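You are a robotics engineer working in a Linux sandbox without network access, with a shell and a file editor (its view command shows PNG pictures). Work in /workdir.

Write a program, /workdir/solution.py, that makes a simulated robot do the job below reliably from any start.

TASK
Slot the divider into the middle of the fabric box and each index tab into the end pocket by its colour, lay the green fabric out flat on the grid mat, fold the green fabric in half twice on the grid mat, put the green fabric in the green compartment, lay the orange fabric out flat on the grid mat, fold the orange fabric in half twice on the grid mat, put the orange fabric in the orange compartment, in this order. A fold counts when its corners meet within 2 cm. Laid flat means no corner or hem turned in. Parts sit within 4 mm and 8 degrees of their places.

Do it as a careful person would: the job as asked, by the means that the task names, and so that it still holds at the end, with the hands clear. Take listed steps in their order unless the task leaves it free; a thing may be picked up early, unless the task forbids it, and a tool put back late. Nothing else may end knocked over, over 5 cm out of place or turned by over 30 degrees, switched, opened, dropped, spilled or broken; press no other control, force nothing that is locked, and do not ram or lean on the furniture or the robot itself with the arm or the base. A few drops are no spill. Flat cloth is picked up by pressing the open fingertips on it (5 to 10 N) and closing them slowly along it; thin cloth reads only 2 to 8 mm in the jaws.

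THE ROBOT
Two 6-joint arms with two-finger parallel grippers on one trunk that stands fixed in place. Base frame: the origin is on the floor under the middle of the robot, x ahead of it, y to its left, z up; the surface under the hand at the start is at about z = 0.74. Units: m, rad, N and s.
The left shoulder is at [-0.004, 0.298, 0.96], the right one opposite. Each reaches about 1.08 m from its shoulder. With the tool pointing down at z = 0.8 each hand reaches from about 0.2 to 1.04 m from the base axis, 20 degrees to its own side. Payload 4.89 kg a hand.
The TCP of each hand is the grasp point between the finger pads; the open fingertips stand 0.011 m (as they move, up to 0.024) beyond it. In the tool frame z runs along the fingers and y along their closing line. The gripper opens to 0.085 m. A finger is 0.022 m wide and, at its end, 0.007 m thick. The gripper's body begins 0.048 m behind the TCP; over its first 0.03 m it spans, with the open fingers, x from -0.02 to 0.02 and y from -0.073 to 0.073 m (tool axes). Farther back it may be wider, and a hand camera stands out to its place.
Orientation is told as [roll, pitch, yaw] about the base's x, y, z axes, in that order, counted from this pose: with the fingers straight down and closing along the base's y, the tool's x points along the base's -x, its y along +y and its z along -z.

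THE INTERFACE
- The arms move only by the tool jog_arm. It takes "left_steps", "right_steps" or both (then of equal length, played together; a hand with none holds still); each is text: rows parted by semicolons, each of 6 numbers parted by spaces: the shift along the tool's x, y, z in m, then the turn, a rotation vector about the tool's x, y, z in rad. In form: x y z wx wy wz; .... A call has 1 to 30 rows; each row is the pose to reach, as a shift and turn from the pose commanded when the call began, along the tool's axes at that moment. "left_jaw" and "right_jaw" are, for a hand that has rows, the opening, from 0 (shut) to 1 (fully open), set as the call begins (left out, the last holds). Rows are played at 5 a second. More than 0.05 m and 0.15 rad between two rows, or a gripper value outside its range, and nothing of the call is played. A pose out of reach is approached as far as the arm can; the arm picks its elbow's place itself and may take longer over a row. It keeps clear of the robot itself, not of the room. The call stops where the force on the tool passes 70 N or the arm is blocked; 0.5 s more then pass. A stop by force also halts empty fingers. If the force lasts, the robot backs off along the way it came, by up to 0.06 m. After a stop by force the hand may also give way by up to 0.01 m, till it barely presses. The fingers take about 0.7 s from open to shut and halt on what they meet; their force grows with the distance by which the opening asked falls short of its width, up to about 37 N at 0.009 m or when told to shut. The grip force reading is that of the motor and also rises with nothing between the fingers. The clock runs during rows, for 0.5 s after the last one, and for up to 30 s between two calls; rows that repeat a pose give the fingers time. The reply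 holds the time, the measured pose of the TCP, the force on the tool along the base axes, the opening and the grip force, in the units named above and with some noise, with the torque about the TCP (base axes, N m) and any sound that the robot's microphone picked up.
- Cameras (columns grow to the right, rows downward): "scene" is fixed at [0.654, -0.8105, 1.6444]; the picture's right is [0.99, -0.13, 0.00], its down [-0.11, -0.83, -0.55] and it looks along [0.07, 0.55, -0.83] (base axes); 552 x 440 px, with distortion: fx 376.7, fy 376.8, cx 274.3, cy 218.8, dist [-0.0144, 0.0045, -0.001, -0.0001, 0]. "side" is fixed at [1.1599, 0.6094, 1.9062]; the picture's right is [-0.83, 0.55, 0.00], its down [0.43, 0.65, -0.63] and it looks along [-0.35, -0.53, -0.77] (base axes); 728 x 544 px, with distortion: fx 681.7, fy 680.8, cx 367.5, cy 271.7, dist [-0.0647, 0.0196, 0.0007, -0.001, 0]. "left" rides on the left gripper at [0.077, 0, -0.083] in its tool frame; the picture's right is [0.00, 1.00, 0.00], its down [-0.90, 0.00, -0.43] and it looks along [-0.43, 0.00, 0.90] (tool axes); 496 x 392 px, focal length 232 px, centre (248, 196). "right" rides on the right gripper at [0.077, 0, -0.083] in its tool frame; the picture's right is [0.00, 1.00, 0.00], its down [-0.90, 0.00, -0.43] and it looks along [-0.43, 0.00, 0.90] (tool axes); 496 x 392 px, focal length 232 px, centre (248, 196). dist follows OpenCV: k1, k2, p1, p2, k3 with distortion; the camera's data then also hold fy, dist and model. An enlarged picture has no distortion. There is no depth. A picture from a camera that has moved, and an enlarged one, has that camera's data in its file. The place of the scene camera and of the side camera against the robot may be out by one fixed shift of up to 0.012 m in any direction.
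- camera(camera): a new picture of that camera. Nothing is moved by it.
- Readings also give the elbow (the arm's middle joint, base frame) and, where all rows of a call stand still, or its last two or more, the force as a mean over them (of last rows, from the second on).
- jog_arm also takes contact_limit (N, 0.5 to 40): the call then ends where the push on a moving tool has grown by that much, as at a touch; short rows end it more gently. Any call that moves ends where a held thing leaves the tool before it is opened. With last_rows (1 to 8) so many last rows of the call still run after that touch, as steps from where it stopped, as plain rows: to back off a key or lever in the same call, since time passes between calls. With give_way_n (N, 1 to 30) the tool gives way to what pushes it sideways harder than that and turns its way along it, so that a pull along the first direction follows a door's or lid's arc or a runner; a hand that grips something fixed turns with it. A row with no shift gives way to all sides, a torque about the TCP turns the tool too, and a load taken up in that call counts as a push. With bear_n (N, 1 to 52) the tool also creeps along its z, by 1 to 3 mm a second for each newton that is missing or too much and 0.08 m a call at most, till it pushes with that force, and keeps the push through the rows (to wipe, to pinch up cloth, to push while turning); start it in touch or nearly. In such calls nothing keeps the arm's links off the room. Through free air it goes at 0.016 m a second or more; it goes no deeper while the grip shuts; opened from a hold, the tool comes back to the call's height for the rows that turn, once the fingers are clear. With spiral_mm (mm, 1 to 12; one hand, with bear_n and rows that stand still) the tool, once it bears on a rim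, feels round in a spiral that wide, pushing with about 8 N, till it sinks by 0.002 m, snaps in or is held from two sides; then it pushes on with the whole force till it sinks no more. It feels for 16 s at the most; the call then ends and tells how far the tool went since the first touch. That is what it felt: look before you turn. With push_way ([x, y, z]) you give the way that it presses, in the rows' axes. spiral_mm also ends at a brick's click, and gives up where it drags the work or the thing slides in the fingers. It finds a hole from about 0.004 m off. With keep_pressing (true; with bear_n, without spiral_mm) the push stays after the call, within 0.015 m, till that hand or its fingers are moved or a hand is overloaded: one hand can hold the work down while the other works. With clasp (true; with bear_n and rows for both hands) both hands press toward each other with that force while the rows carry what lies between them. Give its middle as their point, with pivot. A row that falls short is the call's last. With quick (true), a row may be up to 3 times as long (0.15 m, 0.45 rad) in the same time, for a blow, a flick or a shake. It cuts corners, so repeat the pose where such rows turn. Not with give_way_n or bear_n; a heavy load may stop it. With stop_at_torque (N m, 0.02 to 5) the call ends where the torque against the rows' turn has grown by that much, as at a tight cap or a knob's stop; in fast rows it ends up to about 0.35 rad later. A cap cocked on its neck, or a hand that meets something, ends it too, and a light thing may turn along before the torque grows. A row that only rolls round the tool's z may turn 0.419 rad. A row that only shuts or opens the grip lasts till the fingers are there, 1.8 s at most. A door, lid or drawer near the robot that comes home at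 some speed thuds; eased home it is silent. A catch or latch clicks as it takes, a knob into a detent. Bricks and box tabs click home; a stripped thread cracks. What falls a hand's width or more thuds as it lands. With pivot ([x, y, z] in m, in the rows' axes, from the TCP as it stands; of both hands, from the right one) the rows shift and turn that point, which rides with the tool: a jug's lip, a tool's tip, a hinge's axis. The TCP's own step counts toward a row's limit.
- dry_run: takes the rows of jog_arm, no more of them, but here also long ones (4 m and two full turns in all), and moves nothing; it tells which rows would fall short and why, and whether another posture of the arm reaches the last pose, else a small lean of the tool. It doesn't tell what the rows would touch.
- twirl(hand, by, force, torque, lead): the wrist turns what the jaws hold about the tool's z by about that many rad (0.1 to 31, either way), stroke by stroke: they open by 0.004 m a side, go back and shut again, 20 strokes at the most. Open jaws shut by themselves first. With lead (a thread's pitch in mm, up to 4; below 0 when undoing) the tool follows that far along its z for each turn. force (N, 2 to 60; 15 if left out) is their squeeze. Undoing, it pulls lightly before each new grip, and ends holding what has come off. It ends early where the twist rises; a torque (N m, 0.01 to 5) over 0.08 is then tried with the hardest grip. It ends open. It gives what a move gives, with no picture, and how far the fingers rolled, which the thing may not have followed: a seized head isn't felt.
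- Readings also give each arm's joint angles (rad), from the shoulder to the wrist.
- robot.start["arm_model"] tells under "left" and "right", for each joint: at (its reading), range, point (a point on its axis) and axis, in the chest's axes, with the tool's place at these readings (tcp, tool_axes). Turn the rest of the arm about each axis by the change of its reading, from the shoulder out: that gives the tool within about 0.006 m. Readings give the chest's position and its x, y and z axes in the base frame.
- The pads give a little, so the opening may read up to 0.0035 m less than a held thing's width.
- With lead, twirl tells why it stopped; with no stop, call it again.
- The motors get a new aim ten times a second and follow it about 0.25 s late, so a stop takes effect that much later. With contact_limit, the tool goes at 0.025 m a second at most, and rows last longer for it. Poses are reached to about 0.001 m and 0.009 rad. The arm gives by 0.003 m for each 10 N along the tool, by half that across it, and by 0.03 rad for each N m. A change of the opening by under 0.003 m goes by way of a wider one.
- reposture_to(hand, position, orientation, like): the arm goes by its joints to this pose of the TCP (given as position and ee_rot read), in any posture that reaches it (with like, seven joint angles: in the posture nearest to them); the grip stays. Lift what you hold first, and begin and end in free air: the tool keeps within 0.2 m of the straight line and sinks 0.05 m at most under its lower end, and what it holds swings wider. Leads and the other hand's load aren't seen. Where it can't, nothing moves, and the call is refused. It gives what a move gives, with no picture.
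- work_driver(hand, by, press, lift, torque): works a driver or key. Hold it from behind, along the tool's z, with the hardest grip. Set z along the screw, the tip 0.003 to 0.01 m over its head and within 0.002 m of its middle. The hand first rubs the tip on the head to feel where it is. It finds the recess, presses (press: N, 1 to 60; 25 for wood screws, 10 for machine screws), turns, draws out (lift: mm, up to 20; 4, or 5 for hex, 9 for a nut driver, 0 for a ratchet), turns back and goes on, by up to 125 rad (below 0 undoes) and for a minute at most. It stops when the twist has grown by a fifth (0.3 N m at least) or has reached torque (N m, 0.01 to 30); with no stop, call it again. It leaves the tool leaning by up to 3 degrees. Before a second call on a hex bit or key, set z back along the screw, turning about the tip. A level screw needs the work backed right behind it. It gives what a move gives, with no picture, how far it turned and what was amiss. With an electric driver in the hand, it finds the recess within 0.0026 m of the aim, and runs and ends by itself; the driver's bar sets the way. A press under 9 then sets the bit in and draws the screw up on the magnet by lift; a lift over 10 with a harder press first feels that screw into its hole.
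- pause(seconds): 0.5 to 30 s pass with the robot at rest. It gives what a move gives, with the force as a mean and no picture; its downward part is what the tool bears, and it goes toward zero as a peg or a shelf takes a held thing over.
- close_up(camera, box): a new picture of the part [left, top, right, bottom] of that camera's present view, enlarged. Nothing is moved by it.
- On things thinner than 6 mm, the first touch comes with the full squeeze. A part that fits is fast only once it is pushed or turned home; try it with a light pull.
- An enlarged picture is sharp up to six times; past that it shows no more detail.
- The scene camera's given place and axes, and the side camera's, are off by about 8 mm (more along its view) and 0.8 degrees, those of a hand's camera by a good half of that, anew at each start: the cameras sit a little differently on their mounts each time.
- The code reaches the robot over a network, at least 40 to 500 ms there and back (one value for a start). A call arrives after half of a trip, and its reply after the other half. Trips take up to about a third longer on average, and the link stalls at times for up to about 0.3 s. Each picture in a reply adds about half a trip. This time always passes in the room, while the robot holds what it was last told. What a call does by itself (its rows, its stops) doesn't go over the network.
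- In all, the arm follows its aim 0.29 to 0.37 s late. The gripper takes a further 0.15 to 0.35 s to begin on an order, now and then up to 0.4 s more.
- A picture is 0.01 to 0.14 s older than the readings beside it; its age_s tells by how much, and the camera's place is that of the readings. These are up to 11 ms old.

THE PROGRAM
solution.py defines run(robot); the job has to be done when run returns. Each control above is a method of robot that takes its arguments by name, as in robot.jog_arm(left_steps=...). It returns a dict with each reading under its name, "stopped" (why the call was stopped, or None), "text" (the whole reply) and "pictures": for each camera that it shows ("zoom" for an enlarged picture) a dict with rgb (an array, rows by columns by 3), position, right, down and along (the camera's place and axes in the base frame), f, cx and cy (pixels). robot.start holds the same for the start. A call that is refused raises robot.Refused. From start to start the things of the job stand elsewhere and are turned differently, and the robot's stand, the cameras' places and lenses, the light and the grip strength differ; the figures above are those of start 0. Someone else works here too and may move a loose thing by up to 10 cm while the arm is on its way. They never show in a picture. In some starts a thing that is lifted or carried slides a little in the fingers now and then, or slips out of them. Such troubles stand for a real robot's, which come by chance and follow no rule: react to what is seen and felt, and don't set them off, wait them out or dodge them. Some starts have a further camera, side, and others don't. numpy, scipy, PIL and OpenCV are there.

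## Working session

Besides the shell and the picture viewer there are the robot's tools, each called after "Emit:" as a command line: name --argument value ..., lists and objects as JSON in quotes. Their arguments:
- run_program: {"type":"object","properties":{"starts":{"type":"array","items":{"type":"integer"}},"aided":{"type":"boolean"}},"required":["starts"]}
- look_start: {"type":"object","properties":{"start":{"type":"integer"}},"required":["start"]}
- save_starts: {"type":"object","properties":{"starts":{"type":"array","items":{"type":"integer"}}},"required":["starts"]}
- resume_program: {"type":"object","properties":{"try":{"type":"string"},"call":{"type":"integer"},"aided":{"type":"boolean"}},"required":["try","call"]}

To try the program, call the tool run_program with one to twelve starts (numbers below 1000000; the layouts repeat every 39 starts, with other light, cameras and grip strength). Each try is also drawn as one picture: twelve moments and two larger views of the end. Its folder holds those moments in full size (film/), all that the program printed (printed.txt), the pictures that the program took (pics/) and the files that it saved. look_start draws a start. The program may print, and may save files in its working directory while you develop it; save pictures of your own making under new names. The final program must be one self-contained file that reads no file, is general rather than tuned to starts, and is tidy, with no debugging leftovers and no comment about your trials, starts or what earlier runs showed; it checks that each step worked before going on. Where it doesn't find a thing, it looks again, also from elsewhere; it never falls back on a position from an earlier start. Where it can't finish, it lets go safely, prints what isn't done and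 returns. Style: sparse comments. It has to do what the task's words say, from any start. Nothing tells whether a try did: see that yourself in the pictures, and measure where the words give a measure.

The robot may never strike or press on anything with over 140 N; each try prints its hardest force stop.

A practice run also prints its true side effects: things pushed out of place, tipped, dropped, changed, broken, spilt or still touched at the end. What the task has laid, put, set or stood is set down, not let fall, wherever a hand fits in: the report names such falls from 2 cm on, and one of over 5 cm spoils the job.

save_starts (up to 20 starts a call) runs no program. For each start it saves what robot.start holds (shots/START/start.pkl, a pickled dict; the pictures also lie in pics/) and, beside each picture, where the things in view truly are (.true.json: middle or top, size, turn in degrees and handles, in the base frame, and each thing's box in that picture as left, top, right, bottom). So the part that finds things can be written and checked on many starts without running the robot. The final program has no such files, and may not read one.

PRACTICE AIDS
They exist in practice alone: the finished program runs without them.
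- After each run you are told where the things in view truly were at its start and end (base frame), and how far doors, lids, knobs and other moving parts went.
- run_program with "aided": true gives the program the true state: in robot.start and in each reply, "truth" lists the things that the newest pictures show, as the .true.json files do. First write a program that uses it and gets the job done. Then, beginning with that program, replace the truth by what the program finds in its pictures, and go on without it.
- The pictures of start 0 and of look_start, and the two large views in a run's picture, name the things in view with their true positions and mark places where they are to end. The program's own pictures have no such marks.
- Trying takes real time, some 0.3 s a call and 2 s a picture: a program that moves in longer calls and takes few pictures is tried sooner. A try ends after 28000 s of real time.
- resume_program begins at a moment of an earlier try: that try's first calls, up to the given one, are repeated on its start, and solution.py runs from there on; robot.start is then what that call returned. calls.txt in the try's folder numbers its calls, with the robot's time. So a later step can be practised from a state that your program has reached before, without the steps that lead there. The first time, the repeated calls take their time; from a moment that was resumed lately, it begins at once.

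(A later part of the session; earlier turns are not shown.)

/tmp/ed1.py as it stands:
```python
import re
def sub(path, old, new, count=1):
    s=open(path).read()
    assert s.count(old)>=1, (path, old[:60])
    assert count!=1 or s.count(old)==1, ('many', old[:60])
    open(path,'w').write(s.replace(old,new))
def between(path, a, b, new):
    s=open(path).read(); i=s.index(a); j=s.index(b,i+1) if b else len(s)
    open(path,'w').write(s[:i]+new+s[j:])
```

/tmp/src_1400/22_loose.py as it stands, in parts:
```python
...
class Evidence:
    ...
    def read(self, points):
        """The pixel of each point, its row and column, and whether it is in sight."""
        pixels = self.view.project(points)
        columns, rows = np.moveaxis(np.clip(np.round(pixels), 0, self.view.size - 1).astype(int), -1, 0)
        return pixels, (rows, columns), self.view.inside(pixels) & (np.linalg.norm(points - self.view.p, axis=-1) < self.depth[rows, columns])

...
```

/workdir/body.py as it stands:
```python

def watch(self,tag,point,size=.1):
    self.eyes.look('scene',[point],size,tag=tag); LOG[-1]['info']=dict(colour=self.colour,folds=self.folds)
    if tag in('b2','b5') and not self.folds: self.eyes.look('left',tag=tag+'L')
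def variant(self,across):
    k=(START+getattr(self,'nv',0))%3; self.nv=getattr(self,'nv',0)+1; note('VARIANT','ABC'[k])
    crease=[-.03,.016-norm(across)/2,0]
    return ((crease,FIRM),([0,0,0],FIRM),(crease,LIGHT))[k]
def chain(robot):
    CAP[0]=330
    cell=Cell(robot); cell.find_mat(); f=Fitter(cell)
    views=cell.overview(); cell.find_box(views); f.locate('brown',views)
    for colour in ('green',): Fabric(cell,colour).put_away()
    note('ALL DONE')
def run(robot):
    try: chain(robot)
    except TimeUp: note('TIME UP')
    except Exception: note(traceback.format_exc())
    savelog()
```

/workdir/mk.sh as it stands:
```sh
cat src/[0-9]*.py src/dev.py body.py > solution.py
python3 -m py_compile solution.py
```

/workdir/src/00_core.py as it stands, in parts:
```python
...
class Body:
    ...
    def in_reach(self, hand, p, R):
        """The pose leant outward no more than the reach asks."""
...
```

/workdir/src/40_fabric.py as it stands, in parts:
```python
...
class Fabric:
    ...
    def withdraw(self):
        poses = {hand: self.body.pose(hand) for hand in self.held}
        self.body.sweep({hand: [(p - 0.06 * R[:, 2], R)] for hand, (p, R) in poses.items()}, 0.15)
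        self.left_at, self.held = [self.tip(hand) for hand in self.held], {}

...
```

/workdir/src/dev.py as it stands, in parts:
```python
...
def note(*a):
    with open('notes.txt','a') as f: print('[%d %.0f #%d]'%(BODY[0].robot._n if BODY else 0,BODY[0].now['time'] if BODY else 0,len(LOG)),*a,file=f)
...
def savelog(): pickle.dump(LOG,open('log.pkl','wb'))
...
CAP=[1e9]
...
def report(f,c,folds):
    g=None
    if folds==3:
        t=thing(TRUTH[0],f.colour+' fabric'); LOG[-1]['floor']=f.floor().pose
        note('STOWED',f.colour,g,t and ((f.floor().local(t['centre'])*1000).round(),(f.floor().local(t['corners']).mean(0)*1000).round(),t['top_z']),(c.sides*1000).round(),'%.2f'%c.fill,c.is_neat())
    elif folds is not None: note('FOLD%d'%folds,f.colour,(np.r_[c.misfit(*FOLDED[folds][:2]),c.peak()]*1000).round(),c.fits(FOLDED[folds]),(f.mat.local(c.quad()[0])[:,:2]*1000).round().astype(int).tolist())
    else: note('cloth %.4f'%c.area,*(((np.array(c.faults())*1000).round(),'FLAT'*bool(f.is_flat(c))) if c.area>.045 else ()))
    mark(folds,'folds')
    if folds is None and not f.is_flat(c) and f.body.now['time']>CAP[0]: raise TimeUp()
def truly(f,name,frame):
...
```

```bash
cd /workdir && cat > body_job31.py <<'EOF'

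_run=run
def run(robot):
    CAP[0]=1300
    try: _run(robot); note('END')
    except Exception: note(traceback.format_exc())
    savelog()
EOF
sed -i "s/if folds is None and not f.is_flat(c) and f.body.now\['time'\]>CAP\[0\]: raise TimeUp()/if f.body.now['time']>CAP[0]+200*(folds is not None or bool(f.is_flat(c))) and folds!=3: raise TimeUp()/" src/dev.py; grep -n "raise TimeUp" src/dev.py; cp body_job31.py body.py; sh mk.sh; python tools/fakefold.py 0 2>&1 | cut -c1-150| head -30; python tools/fakerun.py 0 5 2>&1 | cut -c1-140 | tail -24; python -m pyflakes solution.py 2>&1 | head
```

```text
67:    if f.body.now['time']>CAP[0]+200*(folds is not None or bool(f.is_flat(c))) and folds!=3: raise TimeUp()
  UNREACHABLE 35 left [ 0.7685 -0.0943  0.8348]
[17 9 #5] cloth 0.0581 [ 6. -4.  1.  2.  1.  2.] FLAT
[28 24 #8] FOLD0 green [ 6. -5.  4.  3.] True [[31, -73], [27, 167], [-213, 162], [-209, -77]]
[28 24 #8] clamp left 16.8 [ 1.2 -0.2]
[28 24 #8] clamp right 13.8 [ 0.99 -0.35]
[32 35 #8] clamped True None 2.0 2.0
[33 41 #8] turned 2.0 2.0
[41 50 #11] FOLD1 green [6. 1. 1. 4.] True [[31, -74], [27, 165], [-92, 164], [-87, -77]]
[52 68 #14] FOLD1 green [6. 1. 4. 4.] True [[31, -17], [27, 102], [-212, 96], [-210, -21]]
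[52 68 #14] clamp right 15.0 [ 1.2  -0.35]
[56 79 #14] clamped True None 2.0
[57 85 #14] turned 2.0
[65 94 #17] FOLD2 green [ 2. -0.  1.  4.] True [[33, -20], [31, 100], [-89, 101], [-89, -20]]
[74 108 #18] nipped 2.0
[82 127 #19] STOWED green None None [0. 0.] 1.00 True

[267 404 #56] FOLD0 orange [ 3. -3.  1.  2.] True [[138, -102], [101, 138], [-138, 102], [-102, -138]]
[278 419 #59] FOLD0 orange [ 3. -3.  1.  2.] True [[138, -102], [101, 138], [-138, 102], [-102, -138]]
[289 434 #62] FOLD0 orange [ 3. -3.  1.  2.] True [[138, -102], [101, 138], [-138, 102], [-102, -138]]
[300 449 #65] FOLD0 orange [ 3. -3.  1.  2.] True [[138, -102], [101, 138], [-138, 102], [-102, -138]]
[311 464 #68] FOLD0 orange [ 3. -3.  1.  2.] True [[138, -102], [101, 138], [-138, 102], [-102, -138]]
[322 480 #71] FOLD0 orange [ 3. -3.  1.  2.] True [[138, -102], [101, 138], [-138, 102], [-102, -138]]
[333 495 #74] FOLD0 orange [ 3. -3.  1.  2.] True [[138, -102], [101, 138], [-138, 102], [-102, -138]]
[344 510 #77] FOLD0 orange [ 3. -3.  1.  2.] True [[138, -102], [101, 138], [-138, 102], [-102, -138]]
[355 525 #80] FOLD0 orange [ 3. -3.  1.  2.] True [[138, -102], [101, 138], [-138, 102], [-102, -138]]
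[366 540 #83] FOLD0 orange [ 3. -3.  1.  2.] True [[138, -102], [101, 138], [-138, 102], [-102, -138]]
[377 556 #86] FOLD0 orange [ 3. -3.  1.  2.] True [[138, -102], [101, 138], [-138, 102], [-102, -138]]
[388 571 #89] FOLD0 orange [ 3. -3.  1.  2.] True [[138, -102], [101, 138], [-138, 102], [-102, -138]]
[399 586 #92] FOLD0 orange [ 3. -3.  1.  2.] True [[138, -102], [101, 138], [-138, 102], [-102, -138]]
[410 601 #95] FOLD0 orange [ 3. -3.  1.  2.] True [[138, -102], [101, 138], [-138, 102], [-102, -138]]
[421 616 #98] FOLD0 orange [ 3. -3.  1.  2.] True [[138, -102], [101, 138], [-138, 102], [-102, -138]]
[432 632 #101] FOLD0 orange [ 3. -3.  1.  2.] True [[138, -102], [101, 138], [-138, 102], [-102, -138]]
[443 647 #104] FOLD0 orange [ 3. -3.  1.  2.] True [[138, -102], [101, 138], [-138, 102], [-102, -138]]
[454 662 #107] FOLD0 orange [ 3. -3.  1.  2.] True [[138, -102], [101, 138], [-138, 102], [-102, -138]]
[465 677 #110] FOLD0 orange [ 3. -3.  1.  2.] True [[138, -102], [101, 138], [-138, 102], [-102, -138]]
[476 692 #113] FOLD0 orange [ 3. -3.  1.  2.] True [[138, -102], [101, 138], [-138, 102], [-102, -138]]
[487 708 #116] FOLD0 orange [ 3. -3.  1.  2.] True [[138, -102], [101, 138], [-138, 102], [-102, -138]]
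[498 723 #119] FOLD0 orange [ 3. -3.  1.  2.] True [[138, -102], [101, 138], [-138, 102], [-102, -138]]
[509 738 #122] FOLD0 orange [ 3. -3.  1.  2.] True [[138, -102], [101, 138], [-138, 102], [-102, -138]]

python3.13: No module named pyflakes
```

```bash
cd /workdir && python - <<'EOF'
exec(open('/tmp/ed1.py').read())
sub('src/40_fabric.py',"{hand: [(p - 0.06 * R[:, 2], R)] for hand, (p, R) in poses.items()}, 0.15)","{hand: [self.body.in_reach(hand, p - 0.06 * R[:, 2], R)] for hand, (p, R) in poses.items()}, 0.15)")
EOF
sh mk.sh; python tools/fakefold.py 0 2>&1 | cut -c1-150| head -4
```

```text
[17 9 #5] cloth 0.0581 [ 6. -4.  1.  2.  1.  2.] FLAT
[28 24 #8] FOLD0 green [ 6. -5.  4.  3.] True [[31, -73], [27, 167], [-213, 162], [-209, -77]]
[28 24 #8] clamp left 16.8 [ 1.2 -0.2]
[28 24 #8] clamp right 13.8 [ 0.99 -0.35]
```

Emit:
run_program --starts '[200,201,202,203,204,205,206,207,208,209,210,211]'

```text
start 200: the program ran to its end; ended at 1338 s after 656 calls; force stops 0; side effects: none; picture: runs/031_start200/film.png
truly, at the start (base frame, m): divider middle [0.961, -0.268, 0.779], turned -131.0 degrees; green index tab middle [0.895, -0.277, 0.774], turned -131.0 degrees; orange index tab middle [0.961, -0.201, 0.774], turned -131.0 degrees; green fabric middle [0.621, -0.487, 0.755]; grid mat top [0.725, -0.226, 0.74], turned -99.0 degrees; green compartment top [0.719, 0.069, 0.746], turned -99.0 degrees; orange fabric middle [0.807, -0.548, 0.756]; orange compartment top [0.891, 0.042, 0.746], turned -99.0 degrees; fabric box middle [0.805, 0.055, 0.765], turned -99.0 degrees; doll bodice middle [0.655, 0.319, 0.758], turned -119.0 degrees; hat bobble middle [0.576, 0.332, 0.749], turned -99.0 degrees; doll hat middle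 [0.743, 0.3, 0.748], turned -99.0 degrees
truly, at the end (base frame, m): divider middle [0.804, 0.059, 0.779], turned -99.0 degrees; green index tab middle [0.63, 0.087, 0.79], turned -99.0 degrees; orange index tab middle [0.979, 0.029, 0.79], turned -100.0 degrees; green fabric middle [0.722, 0.066, 0.75]; grid mat top [0.725, -0.226, 0.74], turned -99.0 degrees; green compartment top [0.718, 0.073, 0.746], turned -99.0 degrees; orange fabric middle [0.669, -0.214, 0.746]; orange compartment top [0.89, 0.044, 0.746], turned -99.0 degrees; hat bobble middle [0.576, 0.332, 0.749], turned -99.0 degrees; doll bodice middle [0.655, 0.319, 0.758], turned -119.0 degrees; fabric box middle [0.804, 0.059, 0.765], turned -99.0 degrees; doll hat middle [0.743, 0.3, 0.748], turned -99.0 degrees; doll shoe middle [0.596, 0.419, 0.747], turned -129.0 degrees; striped doll stocking middle [0.677, 0.397, 0.758], turned -99.0 degrees
Stopped: . Not done: spread, fold and stow the orange fabric.

start 201: the program ran to its end; ended at 1448 s after 839 calls; force stops 0; side effects: none; picture: runs/031_start201/film.png
truly, at the start (base frame, m): divider middle [0.964, -0.304, 0.779], turned -101.0 degrees; green index tab middle [0.911, -0.345, 0.774], turned -101.0 degrees; orange index tab middle [0.93, -0.246, 0.774], turned -101.0 degrees; green fabric middle [0.62, -0.487, 0.755]; grid mat top [0.725, -0.226, 0.74], turned -99.0 degrees; green compartment top [0.719, 0.069, 0.746], turned -99.0 degrees; orange fabric middle [0.807, -0.548, 0.756]; orange compartment top [0.891, 0.042, 0.746], turned -99.0 degrees; fabric box middle [0.805, 0.055, 0.765], turned -99.0 degrees
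truly, at the end (base frame, m): divider middle [0.784, 0.051, 0.779], turned 82.0 degrees; green index tab middle [0.609, 0.076, 0.79], turned -98.0 degrees; orange index tab middle [0.959, 0.026, 0.79], turned 82.0 degrees; green fabric middle [0.697, 0.055, 0.749]; grid mat top [0.725, -0.226, 0.74], turned -99.0 degrees; green compartment top [0.698, 0.063, 0.746], turned -98.0 degrees; orange fabric middle [0.682, -0.214, 0.751]; orange compartment top [0.87, 0.038, 0.746], turned -98.0 degrees; hat bobble middle [0.576, 0.332, 0.749], turned -99.0 degrees; doll bodice middle [0.655, 0.319, 0.758], turned -119.0 degrees; fabric box middle [0.784, 0.051, 0.765], turned -98.0 degrees; doll hat middle [0.743, 0.3, 0.748], turned -99.0 degrees; doll shoe middle [0.596, 0.419, 0.747], turned -129.0 degrees; striped doll stocking middle [0.677, 0.397, 0.758], turned -99.0 degrees
Stopped: . Not done: spread, fold and stow the orange fabric.

start 202: the program ran to its end; ended at 812 s after 428 calls; force stops 0; side effects: none; picture: runs/031_start202/film.png
truly, at the start (base frame, m): divider middle [0.964, -0.301, 0.779], turned -93.0 degrees; green index tab middle [0.917, -0.349, 0.774], turned -93.0 degrees; orange index tab middle [0.922, -0.249, 0.774], turned -93.0 degrees; green fabric middle [0.62, -0.487, 0.755]; grid mat top [0.725, -0.226, 0.74], turned -99.0 degrees; green compartment top [0.719, 0.069, 0.746], turned -99.0 degrees; orange fabric middle [0.807, -0.548, 0.756]; orange compartment top [0.891, 0.042, 0.746], turned -99.0 degrees; fabric box middle [0.805, 0.055, 0.765], turned -99.0 degrees
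truly, at the end (base frame, m): divider middle [0.804, 0.059, 0.779], turned -99.0 degrees; green index tab middle [0.629, 0.087, 0.79], turned -99.0 degrees; orange index tab middle [0.978, 0.031, 0.79], turned -99.0 degrees; green fabric middle [0.725, 0.065, 0.749]; grid mat top [0.725, -0.226, 0.74], turned -99.0 degrees; green compartment top [0.717, 0.072, 0.746], turned -99.0 degrees; orange fabric middle [0.896, 0.039, 0.751]; orange compartment top [0.889, 0.044, 0.746], turned -99.0 degrees; hat bobble middle [0.576, 0.332, 0.749], turned -99.0 degrees; doll bodice middle [0.655, 0.319, 0.758], turned -119.0 degrees; fabric box middle [0.803, 0.058, 0.765], turned -99.0 degrees; doll hat middle [0.743, 0.3, 0.748], turned -99.0 degrees; doll shoe middle [0.596, 0.419, 0.747], turned -129.0 degrees; striped doll stocking middle [0.677, 0.397, 0.758], turned -99.0 degrees
All done.

start 203: the program ran to its end; ended at 1337 s after 717 calls; force stops 0; side effects: none; picture: runs/031_start203/film.png
truly, at the start (base frame, m): divider middle [0.99, -0.238, 0.779], turned -91.0 degrees; green index tab middle [0.946, -0.287, 0.774], turned -91.0 degrees; orange index tab middle [0.947, -0.187, 0.774], turned -91.0 degrees; green fabric middle [0.621, -0.487, 0.755]; grid mat top [0.725, -0.226, 0.74], turned -99.0 degrees; green compartment top [0.719, 0.069, 0.746], turned -99.0 degrees; orange fabric middle [0.807, -0.548, 0.756]; orange compartment top [0.891, 0.042, 0.746], turned -99.0 degrees; fabric box middle [0.805, 0.055, 0.765], turned -99.0 degrees; doll bodice middle [0.655, 0.319, 0.758], turned -119.0 degrees
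truly, at the end (base frame, m): divider middle [0.805, 0.055, 0.779], turned -99.0 degrees; green index tab middle [0.63, 0.084, 0.79], turned -99.0 degrees; orange index tab middle [0.98, 0.028, 0.79], turned -99.0 degrees; green fabric middle [0.724, 0.062, 0.75]; grid mat top [0.725, -0.226, 0.74], turned -99.0 degrees; green compartment top [0.719, 0.069, 0.746], turned -99.0 degrees; orange fabric middle [0.688, -0.151, 0.743]; orange compartment top [0.891, 0.042, 0.746], turned -99.0 degrees; hat bobble middle [0.576, 0.332, 0.749], turned -99.0 degrees; doll bodice middle [0.655, 0.319, 0.758], turned -119.0 degrees; doll hat middle [0.743, 0.3, 0.748], turned -99.0 degrees; fabric box middle [0.805, 0.056, 0.765], turned -99.0 degrees; doll shoe middle [0.596, 0.419, 0.747], turned -129.0 degrees; striped doll stocking middle [0.677, 0.397, 0.758], turned -99.0 degrees
Stopped: . Not done: spread, fold and stow the orange fabric.

start 204: the program ran to its end; ended at 834 s after 433 calls; force stops 0; side effects: none; picture: runs/031_start204/film.png
truly, at the start (base frame, m): divider middle [0.961, -0.227, 0.779], turned -111.0 degrees; green index tab middle [0.902, -0.258, 0.774], turned -111.0 degrees; orange index tab middle [0.938, -0.165, 0.774], turned -111.0 degrees; green fabric middle [0.621, -0.487, 0.755]; grid mat top [0.725, -0.226, 0.74], turned -99.0 degrees; green compartment top [0.719, 0.069, 0.746], turned -99.0 degrees; orange fabric middle [0.807, -0.548, 0.756]; orange compartment top [0.891, 0.042, 0.746], turned -99.0 degrees; fabric box middle [0.805, 0.055, 0.765], turned -99.0 degrees; doll bodice middle [0.655, 0.319, 0.758], turned -119.0 degrees; hat bobble middle [0.576, 0.332, 0.749], turned -99.0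 degrees; doll hat middle [0.743, 0.3, 0.748], turned -99.0 degrees
truly, at the end (base frame, m): divider middle [0.803, 0.055, 0.779], turned -99.0 degrees; green index tab middle [0.63, 0.082, 0.79], turned -100.0 degrees; orange index tab middle [0.979, 0.028, 0.79], turned -99.0 degrees; green fabric middle [0.718, 0.06, 0.751]; grid mat top [0.725, -0.226, 0.74], turned -99.0 degrees; green compartment top [0.718, 0.069, 0.746], turned -99.0 degrees; orange fabric middle [0.9, 0.036, 0.749]; orange compartment top [0.89, 0.042, 0.746], turned -99.0 degrees; hat bobble middle [0.576, 0.332, 0.749], turned -99.0 degrees; doll bodice middle [0.655, 0.319, 0.758], turned -119.0 degrees; fabric box middle [0.804, 0.056, 0.765], turned -99.0 degrees; doll hat middle [0.743, 0.3, 0.748], turned -99.0 degrees; doll shoe middle [0.596, 0.419, 0.747], turned -129.0 degrees; striped doll stocking middle [0.677, 0.397, 0.758], turned -99.0 degrees
All done.

start 205: the program ran to its end; ended at 1061 s after 564 calls; force stops 0; side effects: none; picture: runs/031_start205/film.png
truly, at the start (base frame, m): divider middle [0.974, -0.216, 0.779], turned -102.0 degrees; green index tab middle [0.921, -0.256, 0.774], turned -102.0 degrees; orange index tab middle [0.941, -0.158, 0.774], turned -102.0 degrees; green fabric middle [0.62, -0.487, 0.755]; grid mat top [0.725, -0.226, 0.74], turned -99.0 degrees; green compartment top [0.719, 0.069, 0.746], turned -99.0 degrees; orange fabric middle [0.807, -0.548, 0.756]; orange compartment top [0.891, 0.042, 0.746], turned -99.0 degrees; fabric box middle [0.805, 0.055, 0.765], turned -99.0 degrees; doll bodice middle [0.655, 0.319, 0.758], turned -119.0 degrees; hat bobble middle [0.576, 0.332, 0.749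], turned -99.0 degrees; doll hat middle [0.743, 0.3, 0.748], turned -99.0 degrees; striped doll stocking middle [0.677, 0.397, 0.758], turned -99.0 degrees; doll flounce middle [0.761, 0.383, 0.747], turned -99.0 degrees; doll shoe middle [0.596, 0.419, 0.747], turned -129.0 degrees
truly, at the end (base frame, m): divider middle [0.804, 0.056, 0.779], turned -99.0 degrees; green index tab middle [0.629, 0.084, 0.79], turned -99.0 degrees; orange index tab middle [0.978, 0.029, 0.79], turned -100.0 degrees; green fabric middle [0.725, 0.062, 0.75]; grid mat top [0.725, -0.226, 0.74], turned -99.0 degrees; green compartment top [0.718, 0.069, 0.746], turned -99.0 degrees; orange fabric middle [0.901, 0.039, 0.752]; orange compartment top [0.89, 0.042, 0.746], turned -99.0 degrees; hat bobble middle [0.576, 0.332, 0.749], turned -99.0 degrees; doll bodice middle [0.655, 0.319, 0.758], turned -119.0 degrees; fabric box middle [0.804, 0.056, 0.765], turned -99.0 degrees; doll hat middle [0.743, 0.3, 0.748], turned -99.0 degrees; doll shoe middle [0.596, 0.419, 0.747], turned -129.0 degrees; striped doll stocking middle [0.677, 0.397, 0.758], turned -99.0 degrees
All done.

start 206: the program ran to its end; ended at 798 s after 396 calls; force stops 0; side effects: none; picture: runs/031_start206/film.png
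truly, at the start (base frame, m): divider middle [0.984, -0.234, 0.779], turned -124.0 degrees; green index tab middle [0.92, -0.252, 0.774], turned -124.0 degrees; orange index tab middle [0.976, -0.168, 0.774], turned -124.0 degrees; green fabric middle [0.62, -0.487, 0.755]; grid mat top [0.725, -0.226, 0.74], turned -99.0 degrees; green compartment top [0.719, 0.069, 0.746], turned -99.0 degrees; orange fabric middle [0.807, -0.548, 0.756]; orange compartment top [0.891, 0.042, 0.746], turned -99.0 degrees; fabric box middle [0.805, 0.055, 0.765], turned -99.0 degrees; doll bodice middle [0.655, 0.319, 0.758], turned -119.0 degrees; doll hat middle [0.743, 0.3, 0.748], turned -99.0 degrees; hat bobble middle [0.576, 0.332, 0.749], turned -99.0 degrees; striped doll stocking middle [0.677, 0.397, 0.758], turned -99.0 degrees; doll flounce middle [0.761, 0.383, 0.747], turned -99.0 degrees
truly, at the end (base frame, m): divider middle [0.805, 0.056, 0.779], turned -99.0 degrees; green index tab middle [0.631, 0.083, 0.79], turned -100.0 degrees; orange index tab middle [0.98, 0.028, 0.79], turned -100.0 degrees; green fabric middle [0.718, 0.06, 0.749]; grid mat top [0.725, -0.226, 0.74], turned -99.0 degrees; green compartment top [0.719, 0.069, 0.746], turned -99.0 degrees; orange fabric middle [0.896, 0.041, 0.75]; orange compartment top [0.891, 0.042, 0.746], turned -99.0 degrees; hat bobble middle [0.576, 0.332, 0.749], turned -99.0 degrees; doll bodice middle [0.655, 0.319, 0.758], turned -119.0 degrees; doll hat middle [0.743, 0.3, 0.748], turned -99.0 degrees; fabric box middle [0.805, 0.055, 0.765], turned -99.0 degrees; doll shoe middle [0.596, 0.419, 0.747], turned -129.0 degrees; striped doll stocking middle [0.677, 0.397, 0.758], turned -99.0 degrees
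All done.

start 207: the program ran to its end; ended at 928 s after 472 calls; force stops 0; side effects: none; picture: runs/031_start207/film.png
truly, at the start (base frame, m): divider middle [0.947, -0.257, 0.779], turned -97.0 degrees; green index tab middle [0.898, -0.302, 0.774], turned -97.0 degrees; orange index tab middle [0.909, -0.202, 0.774], turned -97.0 degrees; green fabric middle [0.62, -0.487, 0.755]; grid mat top [0.725, -0.226, 0.74], turned -99.0 degrees; green compartment top [0.719, 0.069, 0.746], turned -99.0 degrees; orange fabric middle [0.807, -0.548, 0.756]; orange compartment top [0.891, 0.042, 0.746], turned -99.0 degrees; fabric box middle [0.805, 0.055, 0.765], turned -99.0 degrees; doll bodice middle [0.655, 0.319, 0.758], turned -119.0 degrees; hat bobble middle [0.576, 0.332, 0.749], turned -99.0 degrees
truly, at the end (base frame, m): divider middle [0.803, 0.055, 0.779], turned -99.0 degrees; green index tab middle [0.629, 0.082, 0.79], turned -98.0 degrees; orange index tab middle [0.979, 0.029, 0.79], turned -99.0 degrees; green fabric middle [0.712, 0.065, 0.751]; grid mat top [0.725, -0.226, 0.74], turned -99.0 degrees; green compartment top [0.717, 0.069, 0.746], turned -99.0 degrees; orange fabric middle [0.894, 0.039, 0.749]; orange compartment top [0.889, 0.042, 0.746], turned -99.0 degrees; hat bobble middle [0.576, 0.332, 0.749], turned -99.0 degrees; doll bodice middle [0.655, 0.319, 0.758], turned -119.0 degrees; fabric box middle [0.803, 0.055, 0.765], turned -99.0 degrees; doll hat middle [0.743, 0.3, 0.748], turned -99.0 degrees; doll shoe middle [0.596, 0.419, 0.747], turned -129.0 degrees; striped doll stocking middle [0.677, 0.397, 0.758], turned -99.0 degrees
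All done.

start 208: the program ran to its end; ended at 1357 s after 769 calls; force stops 0; side effects: none; picture: runs/031_start208/film.png
truly, at the start (base frame, m): divider middle [0.995, -0.193, 0.779], turned -85.0 degrees; green index tab middle [0.956, -0.247, 0.774], turned -85.0 degrees; orange index tab middle [0.947, -0.147, 0.774], turned -85.0 degrees; green fabric middle [0.621, -0.487, 0.755]; grid mat top [0.725, -0.226, 0.74], turned -99.0 degrees; green compartment top [0.719, 0.069, 0.746], turned -99.0 degrees; orange fabric middle [0.807, -0.548, 0.756]; orange compartment top [0.891, 0.042, 0.746], turned -99.0 degrees; fabric box middle [0.805, 0.055, 0.765], turned -99.0 degrees; doll bodice middle [0.655, 0.319, 0.758], turned -119.0 degrees; hat bobble middle [0.576, 0.332, 0.749], turned -99.0 degrees; doll hat middle [0.743, 0.3, 0.748], turned -99.0 degrees
truly, at the end (base frame, m): divider middle [0.807, 0.061, 0.779], turned -99.0 degrees; green index tab middle [0.633, 0.088, 0.79], turned -99.0 degrees; orange index tab middle [0.982, 0.032, 0.79], turned -99.0 degrees; green fabric middle [0.723, 0.073, 0.75]; grid mat top [0.725, -0.226, 0.74], turned -99.0 degrees; green compartment top [0.721, 0.074, 0.746], turned -99.0 degrees; orange fabric middle [0.689, -0.237, 0.743]; orange compartment top [0.893, 0.047, 0.746], turned -99.0 degrees; hat bobble middle [0.576, 0.332, 0.749], turned -99.0 degrees; doll bodice middle [0.655, 0.319, 0.758], turned -119.0 degrees; doll hat middle [0.743, 0.3, 0.748], turned -99.0 degrees; fabric box middle [0.807, 0.06, 0.765], turned -99.0 degrees; doll shoe middle [0.596, 0.419, 0.747], turned -129.0 degrees; striped doll stocking middle [0.677, 0.397, 0.758], turned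 -99.0 degrees
Stopped: . Not done: spread, fold and stow the orange fabric.

start 209: the program ran to its end; ended at 872 s after 449 calls; force stops 0; side effects: none; picture: runs/031_start209/film.png
truly, at the start (base frame, m): divider middle [0.988, -0.241, 0.779], turned -114.0 degrees; green index tab middle [0.927, -0.268, 0.774], turned -114.0 degrees; orange index tab middle [0.968, -0.177, 0.774], turned -114.0 degrees; green fabric middle [0.621, -0.487, 0.755]; grid mat top [0.725, -0.226, 0.74], turned -99.0 degrees; green compartment top [0.719, 0.069, 0.746], turned -99.0 degrees; orange fabric middle [0.807, -0.548, 0.756]; orange compartment top [0.891, 0.042, 0.746], turned -99.0 degrees; fabric box middle [0.805, 0.055, 0.765], turned -99.0 degrees; doll bodice middle [0.655, 0.319, 0.758], turned -119.0 degrees; hat bobble middle [0.576, 0.332, 0.749], turned -99.0 degrees
truly, at the end (base frame, m): divider middle [0.806, 0.059, 0.779], turned -99.0 degrees; green index tab middle [0.631, 0.088, 0.79], turned -99.0 degrees; orange index tab middle [0.98, 0.03, 0.79], turned -100.0 degrees; green fabric middle [0.721, 0.064, 0.749]; grid mat top [0.725, -0.226, 0.74], turned -99.0 degrees; green compartment top [0.72, 0.073, 0.746], turned -99.0 degrees; orange fabric middle [0.903, 0.041, 0.75]; orange compartment top [0.892, 0.044, 0.746], turned -99.0 degrees; hat bobble middle [0.576, 0.332, 0.749], turned -99.0 degrees; doll bodice middle [0.655, 0.319, 0.758], turned -119.0 degrees; doll hat middle [0.743, 0.3, 0.748], turned -99.0 degrees; fabric box middle [0.806, 0.059, 0.765], turned -99.0 degrees; doll shoe middle [0.596, 0.419, 0.747], turned -129.0 degrees; striped doll stocking middle [0.677, 0.397, 0.758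], turned -99.0 degrees
All done.

start 210: the program ran to its end; ended at 881 s after 493 calls; force stops 0; side effects: none; picture: runs/031_start210/film.png
truly, at the start (base frame, m): divider middle [0.97, -0.215, 0.779], turned -113.0 degrees; green index tab middle [0.91, -0.244, 0.774], turned -113.0 degrees; orange index tab middle [0.949, -0.152, 0.774], turned -113.0 degrees; green fabric middle [0.621, -0.487, 0.755]; grid mat top [0.725, -0.226, 0.74], turned -99.0 degrees; green compartment top [0.719, 0.069, 0.746], turned -99.0 degrees; orange fabric middle [0.807, -0.548, 0.756]; orange compartment top [0.891, 0.042, 0.746], turned -99.0 degrees; doll head middle [0.611, 0.524, 0.756], turned -69.0 degrees; doll shoe middle [0.596, 0.419, 0.747], turned -129.0 degrees; hat bobble middle [0.576, 0.332, 0.749], turned -99.0 degrees; doll shoe middle [0.629, 0.628, 0.747], turned -74.0 degrees; striped doll stocking middle [0.677, 0.397, 0.758], turned -99.0 degrees; doll bodice middle [0.655, 0.319, 0.758], turned -119.0 degrees; doll plinth middle [0.734, 0.504, 0.783], turned -99.0 degrees; striped doll stocking middle [0.713, 0.624, 0.758], turned -99.0 degrees
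truly, at the end (base frame, m): divider middle [0.8, 0.057, 0.779], turned -99.0 degrees; green index tab middle [0.626, 0.085, 0.79], turned -98.0 degrees; orange index tab middle [0.975, 0.029, 0.79], turned -100.0 degrees; green fabric middle [0.717, 0.076, 0.751]; grid mat top [0.725, -0.226, 0.74], turned -99.0 degrees; green compartment top [0.715, 0.07, 0.746], turned -99.0 degrees; orange fabric middle [0.889, 0.041, 0.752]; orange compartment top [0.886, 0.043, 0.746], turned -99.0 degrees; hat bobble middle [0.576, 0.332, 0.749], turned -99.0 degrees; doll bodice middle [0.655, 0.319, 0.758], turned -119.0 degrees; fabric box middle [0.801, 0.057, 0.765], turned -99.0 degrees; doll hat middle [0.743, 0.3, 0.748], turned -99.0 degrees; doll shoe middle [0.596, 0.419, 0.747], turned -129.0 degrees; striped doll stocking middle [0.677, 0.397, 0.758], turned -99.0 degrees
All done.

start 211: the program ran to its end; ended at 1517 s after 907 calls; force stops 0; side effects: none; picture: runs/031_start211/film.png
truly, at the start (base frame, m): divider middle [0.984, -0.229, 0.779], turned -104.0 degrees; green index tab middle [0.93, -0.267, 0.774], turned -104.0 degrees; orange index tab middle [0.954, -0.17, 0.774], turned -104.0 degrees; green fabric middle [0.62, -0.487, 0.755]; grid mat top [0.725, -0.226, 0.74], turned -99.0 degrees; green compartment top [0.719, 0.069, 0.746], turned -99.0 degrees; orange fabric middle [0.807, -0.548, 0.756]; orange compartment top [0.891, 0.042, 0.746], turned -99.0 degrees; fabric box middle [0.805, 0.055, 0.765], turned -99.0 degrees; doll bodice middle [0.655, 0.319, 0.758], turned -119.0 degrees
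truly, at the end (base frame, m): divider middle [0.803, 0.058, 0.779], turned -99.0 degrees; green index tab middle [0.629, 0.085, 0.79], turned -99.0 degrees; orange index tab middle [0.977, 0.029, 0.79], turned -99.0 degrees; green fabric middle [0.723, 0.07, 0.751]; grid mat top [0.725, -0.226, 0.74], turned -99.0 degrees; green compartment top [0.717, 0.071, 0.746], turned -99.0 degrees; orange fabric middle [0.644, -0.166, 0.743]; orange compartment top [0.889, 0.044, 0.746], turned -99.0 degrees; hat bobble middle [0.576, 0.332, 0.749], turned -99.0 degrees; doll bodice middle [0.655, 0.319, 0.758], turned -119.0 degrees; fabric box middle [0.803, 0.057, 0.765], turned -99.0 degrees; doll hat middle [0.743, 0.3, 0.748], turned -99.0 degrees; doll shoe middle [0.596, 0.419, 0.747], turned -129.0 degrees; striped doll stocking middle [0.677, 0.397, 0.758], turned -99.0 degrees
Stopped: . Not done: spread, fold and stow the orange fabric.
```

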